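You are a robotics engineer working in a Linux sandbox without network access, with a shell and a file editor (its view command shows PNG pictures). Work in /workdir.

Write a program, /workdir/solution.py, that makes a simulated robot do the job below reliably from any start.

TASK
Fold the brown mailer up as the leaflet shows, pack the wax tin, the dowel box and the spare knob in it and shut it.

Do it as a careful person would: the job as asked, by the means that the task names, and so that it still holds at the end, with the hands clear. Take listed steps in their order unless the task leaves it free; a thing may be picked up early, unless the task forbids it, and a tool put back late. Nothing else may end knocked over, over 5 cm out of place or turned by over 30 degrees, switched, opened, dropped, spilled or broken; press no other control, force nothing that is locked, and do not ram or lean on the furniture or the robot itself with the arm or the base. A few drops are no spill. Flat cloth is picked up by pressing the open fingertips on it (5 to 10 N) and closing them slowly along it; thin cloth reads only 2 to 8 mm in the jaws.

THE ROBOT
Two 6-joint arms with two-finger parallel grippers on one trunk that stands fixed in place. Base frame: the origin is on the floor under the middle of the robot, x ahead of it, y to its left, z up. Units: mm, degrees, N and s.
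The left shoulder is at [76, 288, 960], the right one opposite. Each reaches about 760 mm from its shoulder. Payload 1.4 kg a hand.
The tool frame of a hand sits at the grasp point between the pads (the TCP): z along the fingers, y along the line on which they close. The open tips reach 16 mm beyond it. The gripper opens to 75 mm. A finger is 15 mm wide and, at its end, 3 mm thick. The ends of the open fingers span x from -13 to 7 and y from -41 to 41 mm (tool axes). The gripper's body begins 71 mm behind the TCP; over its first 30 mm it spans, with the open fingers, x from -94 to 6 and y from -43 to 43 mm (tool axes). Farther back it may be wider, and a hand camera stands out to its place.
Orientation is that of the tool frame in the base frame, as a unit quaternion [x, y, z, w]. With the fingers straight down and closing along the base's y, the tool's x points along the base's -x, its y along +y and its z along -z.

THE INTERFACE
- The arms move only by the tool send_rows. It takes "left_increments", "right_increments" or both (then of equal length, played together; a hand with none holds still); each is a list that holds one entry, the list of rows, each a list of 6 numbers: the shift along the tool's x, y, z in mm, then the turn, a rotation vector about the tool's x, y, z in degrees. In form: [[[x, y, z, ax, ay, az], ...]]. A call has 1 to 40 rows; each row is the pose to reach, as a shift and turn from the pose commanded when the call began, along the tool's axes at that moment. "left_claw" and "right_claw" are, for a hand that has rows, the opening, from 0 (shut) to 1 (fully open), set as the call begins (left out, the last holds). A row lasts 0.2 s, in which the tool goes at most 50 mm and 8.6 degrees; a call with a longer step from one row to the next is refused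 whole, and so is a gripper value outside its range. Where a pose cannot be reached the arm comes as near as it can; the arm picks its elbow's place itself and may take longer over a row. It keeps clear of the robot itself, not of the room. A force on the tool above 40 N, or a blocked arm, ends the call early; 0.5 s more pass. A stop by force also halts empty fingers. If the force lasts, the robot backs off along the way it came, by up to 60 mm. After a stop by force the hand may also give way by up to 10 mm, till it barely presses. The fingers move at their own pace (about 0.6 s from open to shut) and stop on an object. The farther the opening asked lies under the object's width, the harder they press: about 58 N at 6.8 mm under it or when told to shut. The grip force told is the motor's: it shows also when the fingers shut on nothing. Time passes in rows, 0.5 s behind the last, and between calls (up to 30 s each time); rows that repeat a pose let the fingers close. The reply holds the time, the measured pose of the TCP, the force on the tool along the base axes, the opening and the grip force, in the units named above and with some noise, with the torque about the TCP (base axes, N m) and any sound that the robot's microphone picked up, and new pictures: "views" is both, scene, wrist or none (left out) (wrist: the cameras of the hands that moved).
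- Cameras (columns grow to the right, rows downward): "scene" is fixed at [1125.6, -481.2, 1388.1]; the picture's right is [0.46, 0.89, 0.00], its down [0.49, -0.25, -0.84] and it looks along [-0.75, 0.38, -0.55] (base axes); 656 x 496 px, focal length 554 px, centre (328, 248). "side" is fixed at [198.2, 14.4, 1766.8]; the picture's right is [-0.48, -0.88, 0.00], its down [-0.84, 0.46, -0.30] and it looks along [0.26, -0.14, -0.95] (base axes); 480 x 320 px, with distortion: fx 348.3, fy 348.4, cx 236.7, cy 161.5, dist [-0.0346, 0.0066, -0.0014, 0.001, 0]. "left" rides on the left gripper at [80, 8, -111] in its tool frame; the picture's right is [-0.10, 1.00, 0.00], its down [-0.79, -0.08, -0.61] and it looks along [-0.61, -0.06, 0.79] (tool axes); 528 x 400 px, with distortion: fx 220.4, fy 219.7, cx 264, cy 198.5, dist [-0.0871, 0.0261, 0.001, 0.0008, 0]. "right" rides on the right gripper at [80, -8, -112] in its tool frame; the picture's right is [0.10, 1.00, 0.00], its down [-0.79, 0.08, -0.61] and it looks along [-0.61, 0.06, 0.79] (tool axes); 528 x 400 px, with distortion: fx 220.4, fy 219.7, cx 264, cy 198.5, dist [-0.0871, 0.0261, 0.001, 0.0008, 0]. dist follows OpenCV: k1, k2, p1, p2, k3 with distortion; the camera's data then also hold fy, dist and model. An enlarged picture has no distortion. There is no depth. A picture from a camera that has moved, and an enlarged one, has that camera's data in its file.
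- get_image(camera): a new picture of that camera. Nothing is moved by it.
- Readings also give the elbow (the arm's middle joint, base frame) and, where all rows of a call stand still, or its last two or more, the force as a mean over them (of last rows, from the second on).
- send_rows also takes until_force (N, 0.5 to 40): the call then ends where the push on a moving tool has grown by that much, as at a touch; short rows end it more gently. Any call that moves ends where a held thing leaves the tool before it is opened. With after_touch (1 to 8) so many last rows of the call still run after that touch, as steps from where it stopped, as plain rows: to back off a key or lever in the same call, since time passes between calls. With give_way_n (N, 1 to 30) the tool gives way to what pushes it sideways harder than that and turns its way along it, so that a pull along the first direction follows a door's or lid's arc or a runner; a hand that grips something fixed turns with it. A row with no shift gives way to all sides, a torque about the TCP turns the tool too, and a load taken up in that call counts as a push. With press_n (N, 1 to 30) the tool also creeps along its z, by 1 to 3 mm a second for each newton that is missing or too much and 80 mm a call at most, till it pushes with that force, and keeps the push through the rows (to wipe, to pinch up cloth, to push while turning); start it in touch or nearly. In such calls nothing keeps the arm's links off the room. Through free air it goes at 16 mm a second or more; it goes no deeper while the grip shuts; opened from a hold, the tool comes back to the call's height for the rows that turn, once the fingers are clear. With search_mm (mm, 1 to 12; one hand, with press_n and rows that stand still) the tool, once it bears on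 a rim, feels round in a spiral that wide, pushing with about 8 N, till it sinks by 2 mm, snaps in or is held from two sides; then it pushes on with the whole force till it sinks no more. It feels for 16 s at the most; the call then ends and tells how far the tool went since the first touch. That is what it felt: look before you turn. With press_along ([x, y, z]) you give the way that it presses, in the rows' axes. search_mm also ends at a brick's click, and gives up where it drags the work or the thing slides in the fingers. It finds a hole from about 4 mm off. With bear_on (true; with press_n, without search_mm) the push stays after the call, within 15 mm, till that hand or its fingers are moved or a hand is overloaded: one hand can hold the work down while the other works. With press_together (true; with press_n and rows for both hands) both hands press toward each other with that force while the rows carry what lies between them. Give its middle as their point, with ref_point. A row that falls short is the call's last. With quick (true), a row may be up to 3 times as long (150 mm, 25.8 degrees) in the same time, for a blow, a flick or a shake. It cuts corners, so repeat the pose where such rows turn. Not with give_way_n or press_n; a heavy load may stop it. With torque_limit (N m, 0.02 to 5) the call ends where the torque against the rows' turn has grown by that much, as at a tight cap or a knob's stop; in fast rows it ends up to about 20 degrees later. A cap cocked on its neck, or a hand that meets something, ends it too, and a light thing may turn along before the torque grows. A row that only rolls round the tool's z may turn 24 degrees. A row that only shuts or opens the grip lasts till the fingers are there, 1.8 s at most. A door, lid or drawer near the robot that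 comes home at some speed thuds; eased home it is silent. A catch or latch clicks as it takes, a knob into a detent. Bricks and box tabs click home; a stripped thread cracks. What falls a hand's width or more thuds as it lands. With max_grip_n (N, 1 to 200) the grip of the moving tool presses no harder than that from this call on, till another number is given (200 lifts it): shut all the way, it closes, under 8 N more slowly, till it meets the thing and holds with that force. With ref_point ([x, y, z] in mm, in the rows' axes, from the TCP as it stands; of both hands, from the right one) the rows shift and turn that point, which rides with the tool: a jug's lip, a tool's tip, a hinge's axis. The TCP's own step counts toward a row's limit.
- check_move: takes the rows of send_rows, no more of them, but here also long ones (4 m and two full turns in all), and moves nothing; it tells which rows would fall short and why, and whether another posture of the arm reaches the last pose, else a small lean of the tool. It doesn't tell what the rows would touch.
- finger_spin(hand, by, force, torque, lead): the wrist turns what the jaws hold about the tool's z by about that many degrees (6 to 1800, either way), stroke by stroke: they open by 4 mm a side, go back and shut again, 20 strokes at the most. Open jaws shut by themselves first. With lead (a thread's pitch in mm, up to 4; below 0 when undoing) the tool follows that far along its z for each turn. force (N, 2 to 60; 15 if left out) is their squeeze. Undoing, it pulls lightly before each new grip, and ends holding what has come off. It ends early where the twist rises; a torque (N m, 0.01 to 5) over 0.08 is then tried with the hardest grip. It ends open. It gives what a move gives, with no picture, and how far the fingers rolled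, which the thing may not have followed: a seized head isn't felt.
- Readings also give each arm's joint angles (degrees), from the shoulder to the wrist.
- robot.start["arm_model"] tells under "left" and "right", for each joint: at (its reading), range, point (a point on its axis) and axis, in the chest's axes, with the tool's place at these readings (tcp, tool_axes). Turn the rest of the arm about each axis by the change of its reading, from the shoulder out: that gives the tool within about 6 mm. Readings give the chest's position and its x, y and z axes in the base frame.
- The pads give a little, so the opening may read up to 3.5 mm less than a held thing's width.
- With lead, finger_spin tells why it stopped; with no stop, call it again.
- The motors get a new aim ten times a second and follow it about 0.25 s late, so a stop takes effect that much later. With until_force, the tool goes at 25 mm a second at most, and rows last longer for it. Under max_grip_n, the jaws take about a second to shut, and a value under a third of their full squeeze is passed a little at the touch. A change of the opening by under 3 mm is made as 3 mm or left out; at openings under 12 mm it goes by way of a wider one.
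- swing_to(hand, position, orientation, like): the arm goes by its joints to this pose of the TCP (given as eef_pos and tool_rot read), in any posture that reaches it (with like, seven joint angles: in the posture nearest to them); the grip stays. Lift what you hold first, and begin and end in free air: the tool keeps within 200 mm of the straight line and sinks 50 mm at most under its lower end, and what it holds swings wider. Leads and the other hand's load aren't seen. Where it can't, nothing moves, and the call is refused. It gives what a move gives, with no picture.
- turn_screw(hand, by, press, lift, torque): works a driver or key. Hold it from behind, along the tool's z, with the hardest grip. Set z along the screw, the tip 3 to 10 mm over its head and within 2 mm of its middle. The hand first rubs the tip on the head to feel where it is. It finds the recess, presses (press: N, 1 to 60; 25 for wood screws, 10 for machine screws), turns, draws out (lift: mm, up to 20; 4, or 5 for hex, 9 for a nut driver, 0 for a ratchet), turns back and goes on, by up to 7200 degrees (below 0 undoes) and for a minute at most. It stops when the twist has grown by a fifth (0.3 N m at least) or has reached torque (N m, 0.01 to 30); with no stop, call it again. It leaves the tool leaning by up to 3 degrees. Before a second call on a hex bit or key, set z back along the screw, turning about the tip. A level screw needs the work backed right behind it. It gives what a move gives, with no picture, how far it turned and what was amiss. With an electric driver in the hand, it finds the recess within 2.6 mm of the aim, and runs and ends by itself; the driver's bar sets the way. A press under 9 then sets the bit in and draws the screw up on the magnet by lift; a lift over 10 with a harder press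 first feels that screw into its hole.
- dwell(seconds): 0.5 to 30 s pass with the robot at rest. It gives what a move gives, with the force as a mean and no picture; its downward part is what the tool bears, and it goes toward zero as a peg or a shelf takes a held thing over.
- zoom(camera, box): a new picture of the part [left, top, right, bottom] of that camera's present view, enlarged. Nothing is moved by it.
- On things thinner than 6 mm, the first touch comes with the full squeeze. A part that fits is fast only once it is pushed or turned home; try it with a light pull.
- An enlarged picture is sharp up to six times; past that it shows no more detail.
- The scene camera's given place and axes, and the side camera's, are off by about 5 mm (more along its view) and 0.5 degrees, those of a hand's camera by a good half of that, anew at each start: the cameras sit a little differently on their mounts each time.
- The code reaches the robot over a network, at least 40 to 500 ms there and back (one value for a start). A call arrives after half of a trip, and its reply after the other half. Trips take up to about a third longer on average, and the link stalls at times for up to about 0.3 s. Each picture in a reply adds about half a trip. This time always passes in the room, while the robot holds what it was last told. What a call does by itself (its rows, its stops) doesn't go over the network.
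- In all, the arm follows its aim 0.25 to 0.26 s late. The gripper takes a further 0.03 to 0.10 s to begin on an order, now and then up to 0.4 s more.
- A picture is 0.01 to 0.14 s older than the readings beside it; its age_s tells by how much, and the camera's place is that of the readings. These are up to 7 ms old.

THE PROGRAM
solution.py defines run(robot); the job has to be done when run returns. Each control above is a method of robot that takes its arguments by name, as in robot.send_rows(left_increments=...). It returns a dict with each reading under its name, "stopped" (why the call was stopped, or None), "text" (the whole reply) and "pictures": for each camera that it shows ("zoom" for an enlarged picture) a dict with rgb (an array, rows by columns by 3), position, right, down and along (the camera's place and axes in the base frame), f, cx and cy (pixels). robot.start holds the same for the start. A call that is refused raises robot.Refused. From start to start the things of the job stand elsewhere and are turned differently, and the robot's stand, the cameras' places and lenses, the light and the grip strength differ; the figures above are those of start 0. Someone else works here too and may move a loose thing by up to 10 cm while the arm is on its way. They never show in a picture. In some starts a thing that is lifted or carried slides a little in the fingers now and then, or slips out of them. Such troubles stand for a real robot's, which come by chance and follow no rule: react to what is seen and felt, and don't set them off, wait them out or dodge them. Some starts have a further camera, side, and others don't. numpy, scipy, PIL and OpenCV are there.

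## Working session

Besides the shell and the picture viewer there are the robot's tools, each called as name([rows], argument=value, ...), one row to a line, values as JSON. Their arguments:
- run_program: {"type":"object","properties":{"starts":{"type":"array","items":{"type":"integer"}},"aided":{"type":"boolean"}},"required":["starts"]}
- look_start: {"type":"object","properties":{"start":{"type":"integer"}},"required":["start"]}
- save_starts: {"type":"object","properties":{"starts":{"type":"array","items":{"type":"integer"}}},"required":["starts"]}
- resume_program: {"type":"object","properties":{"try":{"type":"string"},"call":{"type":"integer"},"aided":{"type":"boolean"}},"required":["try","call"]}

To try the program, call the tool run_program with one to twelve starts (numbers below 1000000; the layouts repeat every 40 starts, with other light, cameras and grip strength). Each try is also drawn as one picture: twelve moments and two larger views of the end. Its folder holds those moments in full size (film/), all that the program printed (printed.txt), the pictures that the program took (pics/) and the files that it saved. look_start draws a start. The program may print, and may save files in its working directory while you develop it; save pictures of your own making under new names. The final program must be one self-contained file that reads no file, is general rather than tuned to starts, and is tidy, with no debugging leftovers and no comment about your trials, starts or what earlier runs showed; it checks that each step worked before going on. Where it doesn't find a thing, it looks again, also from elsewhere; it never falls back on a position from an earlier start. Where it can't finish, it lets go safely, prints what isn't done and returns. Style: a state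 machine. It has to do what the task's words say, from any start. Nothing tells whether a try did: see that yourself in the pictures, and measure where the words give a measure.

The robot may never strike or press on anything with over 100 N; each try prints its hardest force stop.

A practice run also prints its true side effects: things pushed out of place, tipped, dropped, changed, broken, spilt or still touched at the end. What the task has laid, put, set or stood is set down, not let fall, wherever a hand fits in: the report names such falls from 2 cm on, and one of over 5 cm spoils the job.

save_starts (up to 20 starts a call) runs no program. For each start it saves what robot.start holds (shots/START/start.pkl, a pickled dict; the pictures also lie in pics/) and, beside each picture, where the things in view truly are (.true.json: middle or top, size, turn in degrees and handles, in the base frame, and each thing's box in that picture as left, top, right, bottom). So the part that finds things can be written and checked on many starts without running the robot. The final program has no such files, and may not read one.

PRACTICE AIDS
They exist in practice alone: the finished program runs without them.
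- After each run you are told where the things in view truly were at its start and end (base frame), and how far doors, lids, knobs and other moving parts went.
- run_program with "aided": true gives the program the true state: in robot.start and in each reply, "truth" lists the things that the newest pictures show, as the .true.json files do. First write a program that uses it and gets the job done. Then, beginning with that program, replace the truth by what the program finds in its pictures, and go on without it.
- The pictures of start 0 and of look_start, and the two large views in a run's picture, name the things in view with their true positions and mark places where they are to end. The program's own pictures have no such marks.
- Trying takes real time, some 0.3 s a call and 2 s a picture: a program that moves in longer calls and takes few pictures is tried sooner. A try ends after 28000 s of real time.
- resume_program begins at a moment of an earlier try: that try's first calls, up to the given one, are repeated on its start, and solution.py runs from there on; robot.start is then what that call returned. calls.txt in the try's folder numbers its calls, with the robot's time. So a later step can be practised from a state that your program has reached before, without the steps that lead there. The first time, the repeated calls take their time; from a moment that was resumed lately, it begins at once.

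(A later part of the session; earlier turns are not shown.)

View /workdir/dev/ends_zoom_131_140.png

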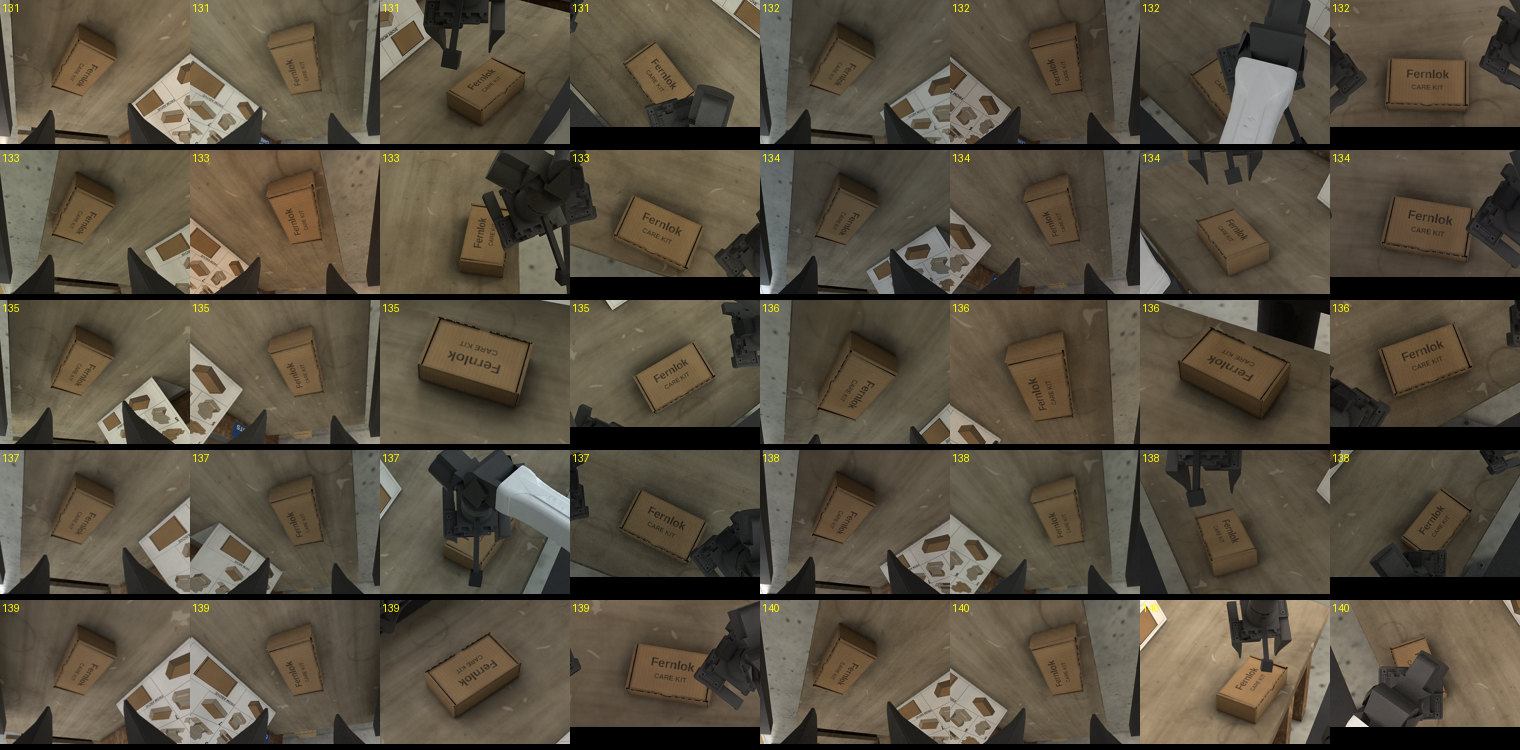

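```bash
cd /workdir; sed -n 1,22p solution.py; grep -n -i -E "\bopen\(|pickle|imread|imwrite|np\.load|truth|\btrial|\bdebug|TODO|start [0-9]|\brun [0-9]" solution.py | head; grep -n "print(" solution.py; sed -n 1755,1795p solution.py
```

```text
"""Folds a roll-end mailer from its flat blank, packs three things in it and shuts it.

Lengths are in mm, angles in degrees and forces in N. The mailer's own frame has its
origin under the middle of the base, y toward the lid and z up.
"""
import copy
import re
from collections import Counter, namedtuple
from contextlib import suppress
from functools import partial

import cv2
import numpy as np
from scipy.linalg import block_diag
from scipy.ndimage import minimum_filter
from scipy.spatial.distance import cdist
from scipy.spatial.transform import Rotation

X, Y, Z = np.eye(3)
RAD = np.pi / 180
LEFT, RIGHT = HANDS = ('left', 'right')
OTHER = {LEFT: RIGHT, RIGHT: LEFT}
789:        trial, views = copy.deepcopy(mailer), [copy.copy(sight) for sight in sights]
790:        trial.box = Place(420, 0, yaw)
791:        find_roughly(trial, views, 280, 30)
792:        fit(trial, views, doubt(30, .1), slack, (16, 10, 6, 4))
793:        found.append((agreement(trial, views)[0].sum(), trial.box))
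1774:                    print(f'In "{state.__name__}": {trouble}.')
1776:            print('The mailer is folded, packed and shut.')
1779:            print(f'Could not {stuck}. Not done: {", ".join(self.undone())}.')
        self.leaflet = np.zeros((0, 3))
        self.fixes = []  # what the pictures of the flat blank tell of the cameras
        self.sights, self.table_sights = [], []  # the newest pictures of the mailer, and of the table
        self.things, self.packed = {}, []  # the things on the table, and the names of those in the mailer
        self.fallen = {}  # where to look for the things that have slipped, which may lie on any side
        self.unsure = {}  # the creases that have been worked on since the last look, and the range of each
        self.taken = None  # the name and the grasp of the thing that is carried, and where it was taken
        self.clicks = Counter()  # how many tabs have been heard to go in on each hand's side
        self.shunned = []  # the spots of the blank at which the last slide failed
        self.tries = Counter()
        self.setbacks = Trouble, robot.Refused, ValueError  # the last comes from a fit or plan with nothing to go on

    def run(self):
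        state = self.survey
        try:
            while state:
                try:
                    state = state()
                except self.setbacks as trouble:
                    print(f'In "{state.__name__}": {trouble}.')
                    self.recover()
            print('The mailer is folded, packed and shut.')
        except Stuck as stuck:
            self.free_hands()
            print(f'Could not {stuck}. Not done: {", ".join(self.undone())}.')

    def undone(self):
        folding = [] if all(map(self.rolled, HANDS)) else ['folding the mailer']
        return folding + [f'packing the {name}' for name in BERTHS if name not in self.packed] + ['shutting the lid']

    def attempt(self, what, tries, creases=()):
        """Counts a try at something. The creases that it moves come with their lowest, likely and highest angle."""
        self.tries[what] += 1
        if self.tries[what] > tries:
            raise Stuck(what)
        self.unsure.update(creases)
        return self.tries[what]

    # ---- looking

    def glance(self, hands, reach=35):
```

run_program(starts=[141,142,143,144,145,146,148])

```text
start 141: the program ran to its end; ended at 1043 s after 582 calls; force stops 0; side effects: none; picture: runs/107_start141/film.png
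truly, at the start (base frame, mm): brown mailer middle [447.0, -91.0, 741.0], turned -145.0 degrees; wax tin middle [469.0, 294.0, 750.0], turned -140.0 degrees; brown mailer inside top [450.0, -94.0, 742.0], turned -145.0 degrees; dowel box middle [551.0, -460.0, 750.0], turned 164.0 degrees; spare knob middle [309.0, -338.0, 751.0], turned 171.0 degrees; brown mailer right inner wall middle [299.0, -195.0, 741.0], turned to 0.0 degrees (shut 90.0, open 0.0); brown mailer right wall top middle [323.0, -178.0, 741.0], turned to 0.0 degrees (shut 90.0, open 0.0); brown mailer right outer wall middle [347.0, -162.0, 741.0], turned to -0.0 degrees (shut 90.0, open 0.0); brown mailer right back ear middle [398.0, -225.0, 741.0], turned to 0.0 degrees (shut 90.0, open 0.0); brown mailer right front ear middle [304.0, -92.0, 741.0], turned to -0.0 degrees (shut 90.0, open 0.0); brown mailer front wall middle [400.0, -23.0, 741.0], turned to 0.0 degrees (shut 90.0, open 0.0); brown mailer right lid wing middle [455.0, -289.0, 741.0], turned to 0.0 degrees (shut 90.0, open 0.0); brown mailer back wall middle [495.0, -159.0, 741.0], turned to -0.0 degrees (shut 90.0, open 0.0); brown mailer lid middle [542.0, -226.0, 741.0], turned to -0.0 degrees (shut 90.0, open 0.0); brown mailer left front ear middle [497.0, 44.0, 741.0], turned to -0.0 degrees (shut 90.0, open 0.0); brown mailer tuck flap middle [588.0, -290.0, 741.0], turned to -0.0 degrees (shut 90.0, open 0.0)
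truly, at the end (base frame, mm): brown mailer middle [373.0, -3.0, 741.0], turned -99.0 degrees; wax tin middle [390.0, 31.0, 752.0], turned -118.0 degrees; brown mailer inside top [377.0, -4.0, 742.0], turned -99.0 degrees; dowel box middle [367.0, -46.0, 752.0], turned 173.0 degrees; spare knob middle [354.0, 1.0, 753.0], turned 109.0 degrees; brown mailer right wall top middle [359.0, -96.0, 795.0], turned to 88.1 degrees (shut 90.0, open 0.0); brown mailer left wall top middle [387.0, 89.0, 795.0], turned to 86.9 degrees (shut 90.0, open 0.0); brown mailer right front ear middle [328.0, -91.0, 767.0], turned to 89.5 degrees (shut 90.0, open 0.0); brown mailer right lid wing middle [359.0, -85.0, 773.0], turned to 102.4 degrees (shut 90.0, open 0.0); brown mailer right outer wall middle [359.0, -98.0, 768.0], turned to 89.5 degrees (shut 90.0, open 0.0); brown mailer right inner wall middle [360.0, -93.0, 769.0], turned to 91.1 degrees (shut 90.0, open 0.0); brown mailer left front ear middle [355.0, 94.0, 767.0], turned to 89.5 degrees (shut 90.0, open 0.0); brown mailer right back ear middle [390.0, -100.0, 766.0], turned to 89.5 degrees (shut 90.0, open 0.0); brown mailer left lid wing middle [384.0, 80.0, 773.0], turned to 100.9 degrees (shut 90.0, open 0.0); brown mailer left outer wall middle [387.0, 92.0, 768.0], turned to 89.5 degrees (shut 90.0, open 0.0); brown mailer lid middle [373.0, -3.0, 793.0], turned to 90.8 degrees (shut 90.0, open 0.0)
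truly, parts that move: brown mailer right inner wall turns from 90 (shut) to 0 (open) degrees: 0 at the start, 0 to 108.5 on the way, 91.1 at the end; brown mailer right wall top turns from 90 (shut) to 0 (open) degrees: 0 at the start, -0.4 to 100.9 on the way, 88.1 at the end; brown mailer right outer wall turns from 90 (shut) to 0 (open) degrees: -0 at the start, -2.1 to 90.5 on the way, 89.5 at the end; brown mailer right back ear turns from 90 (shut) to 0 (open) degrees: 0 at the start, -3.3 to 149.6 on the way, 89.5 at the end; brown mailer right front ear turns from 90 (shut) to 0 (open) degrees: -0 at the start, -12.6 to 153 on the way, 89.5 at the end; brown mailer front wall turns from 90 (shut) to 0 (open) degrees: 0 at the start, -24.9 to 146.8 on the way, 89.1 at the end; brown mailer right lid wing turns from 90 (shut) to 0 (open) degrees: 0 at the start, 0 to 172 on the way, 102.4 at the end; brown mailer back wall turns from 90 (shut) to 0 (open) degrees: -0 at the start, -0 to 143.2 on the way, 91.4 at the end
In "pack": a move was stopped (stopped in row 7 (right hand): the held thing left the tool; the commanded pose is now the measured one).
The mailer is folded, packed and shut.

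start 142: the program ran to its end; ended at 1120 s after 560 calls; force stops 0; side effects: none; picture: runs/107_start142/film.png
truly, at the start (base frame, mm): brown mailer middle [360.0, -5.0, 741.0], turned -88.0 degrees; wax tin middle [550.0, 217.0, 750.0], turned 31.0 degrees; brown mailer inside top [364.0, -5.0, 742.0], turned -88.0 degrees; dowel box middle [420.0, -356.0, 750.0], turned -15.0 degrees; spare knob middle [497.0, -207.0, 751.0], turned -28.0 degrees; brown mailer right inner wall middle [368.0, -186.0, 741.0], turned to 0.0 degrees (shut 90.0, open 0.0); brown mailer right wall top middle [366.0, -157.0, 741.0], turned to 0.0 degrees (shut 90.0, open 0.0); brown mailer right outer wall middle [365.0, -128.0, 741.0], turned to 0.0 degrees (shut 90.0, open 0.0); brown mailer right front ear middle [284.0, -127.0, 741.0], turned to -0.0 degrees (shut 90.0, open 0.0); brown mailer right back ear middle [446.0, -120.0, 741.0], turned to 0.0 degrees (shut 90.0, open 0.0); brown mailer front wall middle [277.0, -9.0, 741.0], turned to 0.0 degrees (shut 90.0, open 0.0); brown mailer right lid wing middle [531.0, -106.0, 741.0], turned to 0.0 degrees (shut 90.0, open 0.0); brown mailer back wall middle [443.0, -2.0, 741.0], turned to -0.0 degrees (shut 90.0, open 0.0); brown mailer lid middle [525.0, 2.0, 741.0], turned to -0.0 degrees (shut 90.0, open 0.0); brown mailer left inner wall middle [352.0, 176.0, 741.0], turned to 0.0 degrees (shut 90.0, open 0.0); brown mailer left front ear middle [274.0, 109.0, 741.0], turned to -0.0 degrees (shut 90.0, open 0.0)
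truly, at the end (base frame, mm): brown mailer middle [380.0, 9.0, 741.0], turned -96.0 degrees; wax tin middle [399.0, 43.0, 752.0], turned 55.0 degrees; brown mailer inside top [384.0, 9.0, 742.0], turned -96.0 degrees; dowel box middle [375.0, -33.0, 752.0], turned -7.0 degrees; spare knob middle [360.0, 13.0, 753.0], turned -65.0 degrees; brown mailer right wall top middle [370.0, -84.0, 795.0], turned to 87.2 degrees (shut 90.0, open 0.0); brown mailer left wall top middle [390.0, 102.0, 795.0], turned to 87.2 degrees (shut 90.0, open 0.0); brown mailer right front ear middle [339.0, -81.0, 767.0], turned to 89.5 degrees (shut 90.0, open 0.0); brown mailer right lid wing middle [370.0, -74.0, 773.0], turned to 102.5 degrees (shut 90.0, open 0.0); brown mailer right outer wall middle [370.0, -86.0, 768.0], turned to 89.5 degrees (shut 90.0, open 0.0); brown mailer right inner wall middle [371.0, -81.0, 769.0], turned to 92.0 degrees (shut 90.0, open 0.0); brown mailer left front ear middle [359.0, 105.0, 767.0], turned to 89.5 degrees (shut 90.0, open 0.0); brown mailer right back ear middle [401.0, -87.0, 766.0], turned to 89.5 degrees (shut 90.0, open 0.0); brown mailer left lid wing middle [388.0, 92.0, 773.0], turned to 102.5 degrees (shut 90.0, open 0.0); brown mailer lid middle [380.0, 9.0, 793.0], turned to 90.9 degrees (shut 90.0, open 0.0); brown mailer left outer wall middle [390.0, 104.0, 768.0], turned to 89.5 degrees (shut 90.0, open 0.0)
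truly, parts that move: brown mailer right inner wall turns from 90 (shut) to 0 (open) degrees: 0 at the start, 0 to 108.1 on the way, 92 at the end; brown mailer right wall top turns from 90 (shut) to 0 (open) degrees: 0 at the start, -0.5 to 100.9 on the way, 87.2 at the end; brown mailer right outer wall turns from 90 (shut) to 0 (open) degrees: 0 at the start, -2.8 to 90.3 on the way, 89.5 at the end; brown mailer right front ear turns from 90 (shut) to 0 (open) degrees: -0 at the start, -15.3 to 154.3 on the way, 89.5 at the end; brown mailer right back ear turns from 90 (shut) to 0 (open) degrees: 0 at the start, -1.6 to 155.6 on the way, 89.5 at the end; brown mailer front wall turns from 90 (shut) to 0 (open) degrees: 0 at the start, -21.3 to 148.2 on the way, 89.2 at the end; brown mailer right lid wing turns from 90 (shut) to 0 (open) degrees: 0 at the start, -0.3 to 172 on the way, 102.5 at the end; brown mailer back wall turns from 90 (shut) to 0 (open) degrees: -0 at the start, -0.1 to 142.6 on the way, 91.3 at the end
The mailer is folded, packed and shut.

start 143: the program ran to its end; ended at 1084 s after 559 calls; force stops 0; side effects: none; picture: runs/107_start143/film.png
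truly, at the start (base frame, mm): brown mailer middle [447.0, -82.0, 741.0], turned 59.0 degrees; wax tin middle [488.0, 291.0, 750.0], turned 120.0 degrees; brown mailer inside top [444.0, -80.0, 742.0], turned 59.0 degrees; dowel box middle [389.0, -345.0, 750.0], turned -12.0 degrees; spare knob middle [542.0, -258.0, 751.0], turned -11.0 degrees; brown mailer left inner wall middle [355.0, -237.0, 741.0], turned to 0.0 degrees (shut 90.0, open 0.0); brown mailer left wall top middle [370.0, -213.0, 741.0], turned to 0.0 degrees (shut 90.0, open 0.0); brown mailer left outer wall middle [385.0, -187.0, 741.0], turned to 0.0 degrees (shut 90.0, open 0.0); brown mailer left back ear middle [317.0, -141.0, 741.0], turned to 0.0 degrees (shut 90.0, open 0.0); brown mailer tuck flap middle [238.0, 43.0, 741.0], turned to -0.0 degrees (shut 90.0, open 0.0); brown mailer lid middle [306.0, 3.0, 741.0], turned to -0.0 degrees (shut 90.0, open 0.0); brown mailer right lid wing middle [359.0, 96.0, 741.0], turned to 0.0 degrees (shut 90.0, open 0.0); brown mailer left front ear middle [457.0, -225.0, 741.0], turned to -0.0 degrees (shut 90.0, open 0.0); brown mailer left lid wing middle [249.0, -89.0, 741.0], turned to 0.0 degrees (shut 90.0, open 0.0); brown mailer back wall middle [376.0, -39.0, 741.0], turned to -0.0 degrees (shut 90.0, open 0.0); brown mailer right back ear middle [438.0, 61.0, 741.0], turned to 0.0 degrees (shut 90.0, open 0.0)
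truly, at the end (base frame, mm): brown mailer middle [348.0, -1.0, 741.0], turned -97.0 degrees; wax tin middle [354.0, 33.0, 752.0], turned 143.0 degrees; brown mailer inside top [352.0, -2.0, 742.0], turned -97.0 degrees; dowel box middle [342.0, -44.0, 752.0], turned -6.0 degrees; spare knob middle [321.0, 2.0, 753.0], turned -59.0 degrees; brown mailer right wall top middle [336.0, -94.0, 795.0], turned to 87.6 degrees (shut 90.0, open 0.0); brown mailer left wall top middle [360.0, 92.0, 795.0], turned to 87.8 degrees (shut 90.0, open 0.0); brown mailer right lid wing middle [336.0, -84.0, 773.0], turned to 102.3 degrees (shut 90.0, open 0.0); brown mailer right front ear middle [304.0, -90.0, 767.0], turned to 89.5 degrees (shut 90.0, open 0.0); brown mailer right outer wall middle [335.0, -97.0, 768.0], turned to 89.5 degrees (shut 90.0, open 0.0); brown mailer right inner wall middle [336.0, -92.0, 769.0], turned to 91.8 degrees (shut 90.0, open 0.0); brown mailer right back ear middle [366.0, -98.0, 766.0], turned to 89.5 degrees (shut 90.0, open 0.0); brown mailer left front ear middle [328.0, 96.0, 767.0], turned to 89.5 degrees (shut 90.0, open 0.0); brown mailer lid middle [348.0, -1.0, 793.0], turned to 90.8 degrees (shut 90.0, open 0.0); brown mailer left lid wing middle [357.0, 82.0, 773.0], turned to 100.5 degrees (shut 90.0, open 0.0); brown mailer left outer wall middle [360.0, 94.0, 768.0], turned to 89.5 degrees (shut 90.0, open 0.0)
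truly, parts that move: brown mailer left inner wall turns from 90 (shut) to 0 (open) degrees: 0 at the start, -0.2 to 107.9 on the way, 92.1 at the end; brown mailer left wall top turns from 90 (shut) to 0 (open) degrees: 0 at the start, -0.6 to 103.4 on the way, 87.8 at the end; brown mailer left outer wall turns from 90 (shut) to 0 (open) degrees: 0 at the start, 0 to 90.5 on the way, 89.5 at the end; brown mailer left back ear turns from 90 (shut) to 0 (open) degrees: 0 at the start, 0 to 151.8 on the way, 89.5 at the end; brown mailer tuck flap turns from 90 (shut) to 0 (open) degrees: -0 at the start, -3.6 to 114.5 on the way, 88.7 at the end; brown mailer lid turns from 90 (shut) to 0 (open) degrees: -0 at the start, -34.4 to 90.8 on the way, 90.8 at the end; brown mailer right lid wing turns from 90 (shut) to 0 (open) degrees: 0 at the start, -0.1 to 172 on the way, 102.3 at the end; brown mailer left front ear turns from 90 (shut) to 0 (open) degrees: -0 at the start, -13.8 to 161.8 on the way, 89.5 at the end
The mailer is folded, packed and shut.

start 144: the program ran to its end; ended at 1163 s after 580 calls; force stops 0; side effects: none; picture: runs/107_start144/film.png
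truly, at the start (base frame, mm): brown mailer middle [437.0, -56.0, 741.0], turned -116.0 degrees; wax tin middle [580.0, 270.0, 750.0], turned 141.0 degrees; brown mailer inside top [440.0, -58.0, 742.0], turned -116.0 degrees; dowel box middle [523.0, -357.0, 750.0], turned 73.0 degrees; spare knob middle [595.0, -367.0, 751.0], turned -118.0 degrees; brown mailer front wall middle [362.0, -20.0, 741.0], turned to 0.0 degrees (shut 90.0, open 0.0); brown mailer left front ear middle [415.0, 85.0, 741.0], turned to -0.0 degrees (shut 90.0, open 0.0); brown mailer right front ear middle [312.0, -127.0, 741.0], turned to -0.0 degrees (shut 90.0, open 0.0); brown mailer left outer wall middle [490.0, 54.0, 741.0], turned to 0.0 degrees (shut 90.0, open 0.0); brown mailer left wall top middle [503.0, 81.0, 741.0], turned to 0.0 degrees (shut 90.0, open 0.0); brown mailer left inner wall middle [516.0, 107.0, 741.0], turned to 0.0 degrees (shut 90.0, open 0.0); brown mailer right outer wall middle [383.0, -167.0, 741.0], turned to 0.0 degrees (shut 90.0, open 0.0); brown mailer right wall top middle [370.0, -193.0, 741.0], turned to 0.0 degrees (shut 90.0, open 0.0); brown mailer back wall middle [511.0, -93.0, 741.0], turned to -0.0 degrees (shut 90.0, open 0.0); brown mailer right inner wall middle [358.0, -219.0, 741.0], turned to 0.0 degrees (shut 90.0, open 0.0); brown mailer left back ear middle [561.0, 14.0, 741.0], turned to 0.0 degrees (shut 90.0, open 0.0)
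truly, at the end (base frame, mm): brown mailer middle [380.0, -4.0, 741.0], turned -96.0 degrees; wax tin middle [395.0, 30.0, 752.0], turned 164.0 degrees; brown mailer inside top [384.0, -4.0, 742.0], turned -96.0 degrees; dowel box middle [373.0, -44.0, 752.0], turned 174.0 degrees; spare knob middle [357.0, 3.0, 753.0], turned -154.0 degrees; brown mailer right wall top middle [371.0, -97.0, 795.0], turned to 87.8 degrees (shut 90.0, open 0.0); brown mailer left wall top middle [390.0, 90.0, 795.0], turned to 87.4 degrees (shut 90.0, open 0.0); brown mailer right front ear middle [339.0, -93.0, 767.0], turned to 89.5 degrees (shut 90.0, open 0.0); brown mailer right lid wing middle [370.0, -86.0, 773.0], turned to 102.4 degrees (shut 90.0, open 0.0); brown mailer right outer wall middle [370.0, -99.0, 768.0], turned to 89.5 degrees (shut 90.0, open 0.0); brown mailer right inner wall middle [371.0, -94.0, 769.0], turned to 91.4 degrees (shut 90.0, open 0.0); brown mailer left front ear middle [358.0, 93.0, 767.0], turned to 89.5 degrees (shut 90.0, open 0.0); brown mailer right back ear middle [401.0, -100.0, 766.0], turned to 89.5 degrees (shut 90.0, open 0.0); brown mailer left lid wing middle [387.0, 80.0, 773.0], turned to 101.5 degrees (shut 90.0, open 0.0); brown mailer lid middle [380.0, -4.0, 793.0], turned to 90.8 degrees (shut 90.0, open 0.0); brown mailer left outer wall middle [390.0, 92.0, 768.0], turned to 89.5 degrees (shut 90.0, open 0.0)
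truly, parts that move: brown mailer front wall turns from 90 (shut) to 0 (open) degrees: 0 at the start, -26.3 to 147.4 on the way, 89.1 at the end; brown mailer left front ear turns from 90 (shut) to 0 (open) degrees: -0 at the start, -13.9 to 152.9 on the way, 89.5 at the end; brown mailer right front ear turns from 90 (shut) to 0 (open) degrees: -0 at the start, -13.9 to 156.7 on the way, 89.5 at the end; brown mailer left outer wall turns from 90 (shut) to 0 (open) degrees: 0 at the start, -0.9 to 90.5 on the way, 89.5 at the end; brown mailer left wall top turns from 90 (shut) to 0 (open) degrees: 0 at the start, -0.1 to 103.5 on the way, 87.4 at the end; brown mailer left inner wall turns from 90 (shut) to 0 (open) degrees: 0 at the start, 0 to 108 on the way, 92.2 at the end; brown mailer right outer wall turns from 90 (shut) to 0 (open) degrees: 0 at the start, -2.1 to 90.5 on the way, 89.5 at the end; brown mailer right wall top turns from 90 (shut) to 0 (open) degrees: 0 at the start, -0.3 to 103.2 on the way, 87.8 at the end
The mailer is folded, packed and shut.

start 145: the program ran to its end; ended at 1182 s after 532 calls; force stops 0; side effects: none; picture: runs/107_start145/film.png
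truly, at the start (base frame, mm): brown mailer middle [381.0, -49.0, 741.0], turned -9.0 degrees; wax tin middle [440.0, 330.0, 750.0], turned -177.0 degrees; brown mailer inside top [382.0, -45.0, 742.0], turned -9.0 degrees; dowel box middle [521.0, -449.0, 750.0], turned 57.0 degrees; spare knob middle [583.0, -252.0, 751.0], turned 123.0 degrees; brown mailer left back ear middle [277.0, 50.0, 741.0], turned to 0.0 degrees (shut 90.0, open 0.0); brown mailer left lid wing middle [301.0, 132.0, 741.0], turned to 0.0 degrees (shut 90.0, open 0.0); brown mailer back wall middle [394.0, 33.0, 741.0], turned to -0.0 degrees (shut 90.0, open 0.0); brown mailer lid middle [407.0, 114.0, 741.0], turned to -0.0 degrees (shut 90.0, open 0.0); brown mailer left outer wall middle [260.0, -30.0, 741.0], turned to -0.0 degrees (shut 90.0, open 0.0); brown mailer left wall top middle [231.0, -26.0, 741.0], turned to -0.0 degrees (shut 90.0, open 0.0); brown mailer tuck flap middle [419.0, 192.0, 741.0], turned to -0.0 degrees (shut 90.0, open 0.0); brown mailer left inner wall middle [202.0, -21.0, 741.0], turned to -0.0 degrees (shut 90.0, open 0.0); brown mailer front wall middle [369.0, -131.0, 741.0], turned to 0.0 degrees (shut 90.0, open 0.0); brown mailer right lid wing middle [513.0, 99.0, 741.0], turned to 0.0 degrees (shut 90.0, open 0.0); brown mailer right back ear middle [510.0, 13.0, 741.0], turned to 0.0 degrees (shut 90.0, open 0.0)
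truly, at the end (base frame, mm): brown mailer middle [382.0, 0.0, 741.0], turned -99.0 degrees; wax tin middle [400.0, 36.0, 752.0], turned -157.0 degrees; brown mailer inside top [386.0, 0.0, 742.0], turned -99.0 degrees; dowel box middle [375.0, -41.0, 752.0], turned -9.0 degrees; spare knob middle [361.0, 7.0, 753.0], turned 84.0 degrees; brown mailer right wall top middle [367.0, -92.0, 795.0], turned to 87.2 degrees (shut 90.0, open 0.0); brown mailer right front ear middle [336.0, -87.0, 767.0], turned to 89.5 degrees (shut 90.0, open 0.0); brown mailer left wall top middle [397.0, 93.0, 795.0], turned to 87.4 degrees (shut 90.0, open 0.0); brown mailer right lid wing middle [367.0, -83.0, 773.0], turned to 98.9 degrees (shut 90.0, open 0.0); brown mailer right outer wall middle [367.0, -95.0, 768.0], turned to 89.5 degrees (shut 90.0, open 0.0); brown mailer right inner wall middle [368.0, -90.0, 769.0], turned to 92.3 degrees (shut 90.0, open 0.0); brown mailer left front ear middle [366.0, 98.0, 767.0], turned to 89.5 degrees (shut 90.0, open 0.0); brown mailer right back ear middle [398.0, -97.0, 766.0], turned to 89.5 degrees (shut 90.0, open 0.0); brown mailer lid middle [382.0, 0.0, 793.0], turned to 90.8 degrees (shut 90.0, open 0.0); brown mailer left lid wing middle [394.0, 83.0, 773.0], turned to 100.5 degrees (shut 90.0, open 0.0); brown mailer left outer wall middle [398.0, 95.0, 768.0], turned to 89.5 degrees (shut 90.0, open 0.0)
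truly, parts that move: brown mailer left back ear turns from 90 (shut) to 0 (open) degrees: 0 at the start, 0 to 150.7 on the way, 89.5 at the end; brown mailer left lid wing turns from 90 (shut) to 0 (open) degrees: 0 at the start, 0 to 168.9 on the way, 100.5 at the end; brown mailer back wall turns from 90 (shut) to 0 (open) degrees: -0 at the start, -0.1 to 143 on the way, 91.4 at the end; brown mailer lid turns from 90 (shut) to 0 (open) degrees: -0 at the start, -34 to 90.8 on the way, 90.8 at the end; brown mailer left outer wall turns from 90 (shut) to 0 (open) degrees: -0 at the start, -0.6 to 90.5 on the way, 89.5 at the end; brown mailer left wall top turns from 90 (shut) to 0 (open) degrees: -0 at the start, -0.1 to 100.9 on the way, 87.4 at the end; brown mailer tuck flap turns from 90 (shut) to 0 (open) degrees: -0 at the start, -3.7 to 114.7 on the way, 88.8 at the end; brown mailer left inner wall turns from 90 (shut) to 0 (open) degrees: -0 at the start, -0 to 108.4 on the way, 91.8 at the end
The mailer is folded, packed and shut.

start 146: the program ran to its end; ended at 1089 s after 605 calls; force stops 0; side effects: none; picture: runs/107_start146/film.png
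truly, at the start (base frame, mm): brown mailer middle [456.0, 148.0, 741.0], turned -171.0 degrees; wax tin middle [432.0, 391.0, 750.0], turned 71.0 degrees; brown mailer inside top [456.0, 144.0, 742.0], turned -171.0 degrees; dowel box middle [423.0, -299.0, 750.0], turned 57.0 degrees; spare knob middle [272.0, -39.0, 751.0], turned -74.0 degrees; brown mailer front wall middle [443.0, 229.0, 741.0], turned to 0.0 degrees (shut 90.0, open 0.0); brown mailer right front ear middle [326.0, 209.0, 741.0], turned to -0.0 degrees (shut 90.0, open 0.0); brown mailer right lid wing middle [376.0, -34.0, 741.0], turned to 0.0 degrees (shut 90.0, open 0.0); brown mailer right back ear middle [352.0, 49.0, 741.0], turned to 0.0 degrees (shut 90.0, open 0.0); brown mailer right inner wall middle [277.0, 119.0, 741.0], turned to 0.0 degrees (shut 90.0, open 0.0); brown mailer right wall top middle [305.0, 124.0, 741.0], turned to 0.0 degrees (shut 90.0, open 0.0); brown mailer right outer wall middle [334.0, 128.0, 741.0], turned to -0.0 degrees (shut 90.0, open 0.0); brown mailer left front ear middle [559.0, 247.0, 741.0], turned to -0.0 degrees (shut 90.0, open 0.0); brown mailer lid middle [482.0, -15.0, 741.0], turned to -0.0 degrees (shut 90.0, open 0.0); brown mailer back wall middle [469.0, 66.0, 741.0], turned to -0.0 degrees (shut 90.0, open 0.0); brown mailer tuck flap middle [494.0, -93.0, 741.0], turned to -0.0 degrees (shut 90.0, open 0.0)
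truly, at the end (base frame, mm): brown mailer middle [364.0, -3.0, 741.0], turned -98.0 degrees; wax tin middle [385.0, 27.0, 752.0], turned 92.0 degrees; brown mailer inside top [368.0, -4.0, 742.0], turned -98.0 degrees; dowel box middle [355.0, -46.0, 752.0], turned -8.0 degrees; spare knob middle [346.0, 1.0, 753.0], turned 114.0 degrees; brown mailer right wall top middle [350.0, -96.0, 795.0], turned to 87.2 degrees (shut 90.0, open 0.0); brown mailer left wall top middle [377.0, 90.0, 795.0], turned to 87.7 degrees (shut 90.0, open 0.0); brown mailer right lid wing middle [351.0, -86.0, 773.0], turned to 101.0 degrees (shut 90.0, open 0.0); brown mailer right front ear middle [319.0, -91.0, 767.0], turned to 89.5 degrees (shut 90.0, open 0.0); brown mailer right outer wall middle [350.0, -98.0, 768.0], turned to 89.5 degrees (shut 90.0, open 0.0); brown mailer right inner wall middle [351.0, -93.0, 769.0], turned to 92.0 degrees (shut 90.0, open 0.0); brown mailer right back ear middle [381.0, -100.0, 766.0], turned to 89.5 degrees (shut 90.0, open 0.0); brown mailer left front ear middle [346.0, 94.0, 767.0], turned to 89.5 degrees (shut 90.0, open 0.0); brown mailer lid middle [364.0, -3.0, 793.0], turned to 90.8 degrees (shut 90.0, open 0.0); brown mailer left lid wing middle [374.0, 80.0, 773.0], turned to 101.2 degrees (shut 90.0, open 0.0); brown mailer left outer wall middle [378.0, 92.0, 768.0], turned to 89.5 degrees (shut 90.0, open 0.0)
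truly, parts that move: brown mailer front wall turns from 90 (shut) to 0 (open) degrees: 0 at the start, -23.1 to 146.8 on the way, 89 at the end; brown mailer right front ear turns from 90 (shut) to 0 (open) degrees: -0 at the start, -12.5 to 153.1 on the way, 89.5 at the end; brown mailer right lid wing turns from 90 (shut) to 0 (open) degrees: 0 at the start, 0 to 169.9 on the way, 101 at the end; brown mailer right back ear turns from 90 (shut) to 0 (open) degrees: 0 at the start, -2.8 to 152.1 on the way, 89.5 at the end; brown mailer right inner wall turns from 90 (shut) to 0 (open) degrees: 0 at the start, 0 to 107.8 on the way, 92 at the end; brown mailer right wall top turns from 90 (shut) to 0 (open) degrees: 0 at the start, -0.5 to 100.8 on the way, 87.2 at the end; brown mailer right outer wall turns from 90 (shut) to 0 (open) degrees: -0 at the start, -2.3 to 90.5 on the way, 89.5 at the end; brown mailer left front ear turns from 90 (shut) to 0 (open) degrees: -0 at the start, -12.5 to 154.6 on the way, 89.5 at the end
In "pack": a move was stopped (stopped in row 7 (right hand): the held thing left the tool; the commanded pose is now the measured one).
The mailer is folded, packed and shut.

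start 148: the program ran to its end; ended at 1134 s after 579 calls; force stops 1, the hardest at 40 N; side effects: none; picture: runs/107_start148/film.png
truly, at the start (base frame, mm): brown mailer middle [345.0, 179.0, 741.0], turned 169.0 degrees; wax tin middle [463.0, 374.0, 750.0], turned -39.0 degrees; brown mailer inside top [344.0, 175.0, 742.0], turned 169.0 degrees; dowel box middle [436.0, -363.0, 750.0], turned -3.0 degrees; spare knob middle [352.0, -144.0, 751.0], turned -81.0 degrees; brown mailer tuck flap middle [298.0, -60.0, 741.0], turned to -0.0 degrees (shut 90.0, open 0.0); brown mailer lid middle [313.0, 17.0, 741.0], turned to -0.0 degrees (shut 90.0, open 0.0); brown mailer left lid wing middle [418.0, -5.0, 741.0], turned to 0.0 degrees (shut 90.0, open 0.0); brown mailer right lid wing middle [207.0, 36.0, 741.0], turned to 0.0 degrees (shut 90.0, open 0.0); brown mailer back wall middle [329.0, 98.0, 741.0], turned to -0.0 degrees (shut 90.0, open 0.0); brown mailer right outer wall middle [224.0, 203.0, 741.0], turned to -0.0 degrees (shut 90.0, open 0.0); brown mailer right back ear middle [214.0, 122.0, 741.0], turned to 0.0 degrees (shut 90.0, open 0.0); brown mailer right wall top middle [195.0, 209.0, 741.0], turned to -0.0 degrees (shut 90.0, open 0.0); brown mailer left back ear middle [445.0, 77.0, 741.0], turned to 0.0 degrees (shut 90.0, open 0.0); brown mailer front wall middle [361.0, 260.0, 741.0], turned to 0.0 degrees (shut 90.0, open 0.0); brown mailer right front ear middle [245.0, 282.0, 741.0], turned to -0.0 degrees (shut 90.0, open 0.0)
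truly, at the end (base frame, mm): brown mailer middle [387.0, 0.0, 741.0], turned -95.0 degrees; wax tin middle [401.0, 34.0, 752.0], turned -14.0 degrees; brown mailer inside top [391.0, 0.0, 742.0], turned -95.0 degrees; dowel box middle [374.0, -41.0, 752.0], turned -5.0 degrees; spare knob middle [362.0, 7.0, 753.0], turned -115.0 degrees; brown mailer right wall top middle [379.0, -93.0, 795.0], turned to 87.1 degrees (shut 90.0, open 0.0); brown mailer left wall top middle [395.0, 94.0, 795.0], turned to 87.4 degrees (shut 90.0, open 0.0); brown mailer right front ear middle [347.0, -90.0, 767.0], turned to 89.5 degrees (shut 90.0, open 0.0); brown mailer right lid wing middle [379.0, -83.0, 773.0], turned to 101.0 degrees (shut 90.0, open 0.0); brown mailer right outer wall middle [379.0, -95.0, 768.0], turned to 89.5 degrees (shut 90.0, open 0.0); brown mailer right inner wall middle [379.0, -90.0, 769.0], turned to 92.1 degrees (shut 90.0, open 0.0); brown mailer left front ear middle [363.0, 96.0, 767.0], turned to 89.5 degrees (shut 90.0, open 0.0); brown mailer right back ear middle [410.0, -96.0, 766.0], turned to 89.5 degrees (shut 90.0, open 0.0); brown mailer lid middle [387.0, 0.0, 793.0], turned to 90.9 degrees (shut 90.0, open 0.0); brown mailer left lid wing middle [393.0, 83.0, 773.0], turned to 102.5 degrees (shut 90.0, open 0.0); brown mailer left outer wall middle [395.0, 96.0, 768.0], turned to 89.5 degrees (shut 90.0, open 0.0)
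truly, parts that move: brown mailer tuck flap turns from 90 (shut) to 0 (open) degrees: -0 at the start, -4.7 to 114.5 on the way, 88.6 at the end; brown mailer lid turns from 90 (shut) to 0 (open) degrees: -0 at the start, -34.4 to 90.9 on the way, 90.9 at the end; brown mailer left lid wing turns from 90 (shut) to 0 (open) degrees: 0 at the start, 0 to 172 on the way, 102.5 at the end; brown mailer right lid wing turns from 90 (shut) to 0 (open) degrees: 0 at the start, -0.2 to 169.7 on the way, 101 at the end; brown mailer back wall turns from 90 (shut) to 0 (open) degrees: -0 at the start, -0.2 to 143.4 on the way, 91.4 at the end; brown mailer right outer wall turns from 90 (shut) to 0 (open) degrees: -0 at the start, -2.1 to 90.4 on the way, 89.5 at the end; brown mailer right back ear turns from 90 (shut) to 0 (open) degrees: 0 at the start, -3.7 to 152.5 on the way, 89.5 at the end; brown mailer right wall top turns from 90 (shut) to 0 (open) degrees: -0 at the start, -0.6 to 100.5 on the way, 87.1 at the end
In "align": a move was stopped (stopped in row 22 (right hand): the force on the tool passed its limit at 40 N (the readings are from after the stop); the commanded pose is now the measured one).
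The mailer is folded, packed and shut.
```

```bash
cd /workdir && ls runs/107_start148/film; awk '{print}' runs/107_start148/calls.txt | sed -n 95,215p | awk '{printf "%s:%s:%s ", $1,$2,substr($4,1,4)}'; echo; grep -n "def drag" -A42 solution.py
```

```text
00_0s.png
01_39s.png
02_86s.png
03_125s.png
04_180s.png
05_266s.png
06_393s.png
07_544s.png
08_718s.png
09_842s.png
10_985s.png
11_1134s.png
95:180.5:send 96:183.6:send 97:185.4:send 98:187.8:send 99:188.8:send 100:194.3:send 101:196.8:send 102:198.4:send 103:198.6:get_ 104:200.2:send 105:203.8:send 106:204.8:send 107:206.7:send 108:208.5:send 109:210.1:send 110:211.1:send 111:214.6:send 112:218.6:send 113:220.2:send 114:220.4:get_ 115:222.2:send 116:226.8:send 117:227.8:send 118:230.3:send 119:232.2:send 120:233.7:send 121:234.7:send 122:238.4:send 123:239.8:send 124:240.1:zoom 125:240.6:zoom 126:241.0:zoom 127:241.5:zoom 128:248.2:send 129:250.2:send 130:251.3:send 131:252.5:send 132:255.5:send 133:257.5:send 134:258.7:send 135:259.9:send 136:266.2:send 137:267.8:send 138:270.4:send 139:272.2:send 140:272.5:zoom 141:272.9:zoom 142:273.4:zoom 143:273.9:zoom 144:275.4:send 145:276.6:send 146:276.9:get_ 147:277.4:get_ 148:277.8:get_ 149:278.2:get_ 150:291.6:send 151:293.6:send 152:294.7:send 153:295.9:send 154:298.2:send 155:300.2:send 156:301.4:send 157:302.6:send 158:305.6:send 159:307.2:send 160:309.7:send 161:311.3:send 162:311.5:zoom 163:312.0:zoom 164:312.4:zoom 165:312.9:zoom 166:317.8:send 167:319.8:send 168:320.9:send 169:322.1:send 170:324.8:send 171:326.8:send 172:328.0:send 173:329.2:send 174:334.4:send 175:335.7:send 176:337.1:send 177:338.5:send 178:339.9:send 179:342.2:send 180:343.8:send 181:344.8:swin 182:345.8:swin 183:346.8:send 184:348.0:send 185:348.3:zoom 186:348.8:zoom 187:349.3:zoom 188:349.8:zoom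 189:351.4:send 190:352.6:send 191:352.9:get_ 192:353.3:get_ 193:353.8:get_ 194:354.2:get_ 195:369.0:send 196:370.9:send 197:372.1:send 198:373.3:send 199:376.2:send 200:378.2:send 201:379.4:send 202:380.6:send 203:382.8:send 204:384.4:send 205:386.9:send 206:388.5:send 207:388.8:zoom 208:389.2:zoom 209:389.7:zoom 210:390.1:zoom 211:393.0:send 212:395.8:send 213:402.6:send 214:403.6:send 215:405.0:send 
1158:def drag(rig, places, touches, press=9):
1159-    """Slides the flat blank through these places under a fingertip of each hand."""
1160-    ways = {}
1161-    for hand in sorted(touches, key=lambda hand: -places[0].at(*touches[hand][0])[1] * OUTWARD[hand]):
1162-        spot, axes = touches[hand]
1163-        press_down(rig, hand, places[0].at(*spot, 1.6), axes, 0, press, HOVER)
1164-        height = feel_height(rig, hand)
1165-        points = [place.at(*spot, height) for place in places]
1166-        steps = np.diff(points, axis=0)
1167-        ways[hand] = [Aim(point, axes, press * (Z - .55 * step / max(np.linalg.norm(step), 2)))
1168-                      for point, step in zip(points[1:], steps)] + [Aim(points[-1], axes, press * Z)]
1169-    rig.move(ways, step=15)
1170-    rig.move({hand: [way[-1]._replace(force=np.zeros(3)), Aim(way[-1].at + HOVER * Z, way[-1].axes)]
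1171-              for hand, way in ways.items()})
1172-
1173-
1174-# A fingertip on a spot of the blank, and the balls that hold its arm at some places of a slide.
1175-Touch = namedtuple('Touch', 'spot axes middles radii')
1176-
1177-
1178-def touch_at(rig, hand, spot, places, edge):
1179-    """A way for the hand to stay on that spot of the blank through these places, or None."""
1180-    track = np.array([place.at(*spot) for place in places])
1181-    if track[:, 0].min() < max(edge + 18, 205) or (track[:, 1] * OUTWARD[hand]).min() < -160:
1182-        return None
1183-    for camera, lean in ((125, 0), (125, 15), (100, 10), (150, 22)):
1184-        axes = leaning(camera * OUTWARD[hand], lean)
1185-        postures, margin = rig.postures(hand, [Aim(at, axes) for at in (*track, *(track[[0, -1]] + HOVER * Z))])
1186-        if margin > 9 and min(rig.room(hand, q, 0, rig.obstacles[rig.obstacles[:, 2] > TABLE + 15]).min()
1187-                              for q in postures) > 12:
1188-            middles, radii = zip(*[rig.arms[hand].balls(q, 0) for q in postures])
1189-            return Touch(spot, axes, middles, radii[0])
1190-    return None
1191-
1192-
1193-def blank_room(places, leaflet):
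1194-    """How far the flat blank stays from the robot's column and from the leaflet at these places."""
1195-    rim = np.concatenate([place.origin + BLANK.points @ place.axes.T for place in places])
1196-    return min(np.linalg.norm(rim[:, :2], axis=1).min() - COLUMN, cdist(rim, leaflet).min(initial=np.inf))
1197-
1198-
1199-def turning_x(edge):
1200-    """Where the blank's middle lies best while it is turned: within easy reach, yet clear of the column."""
```

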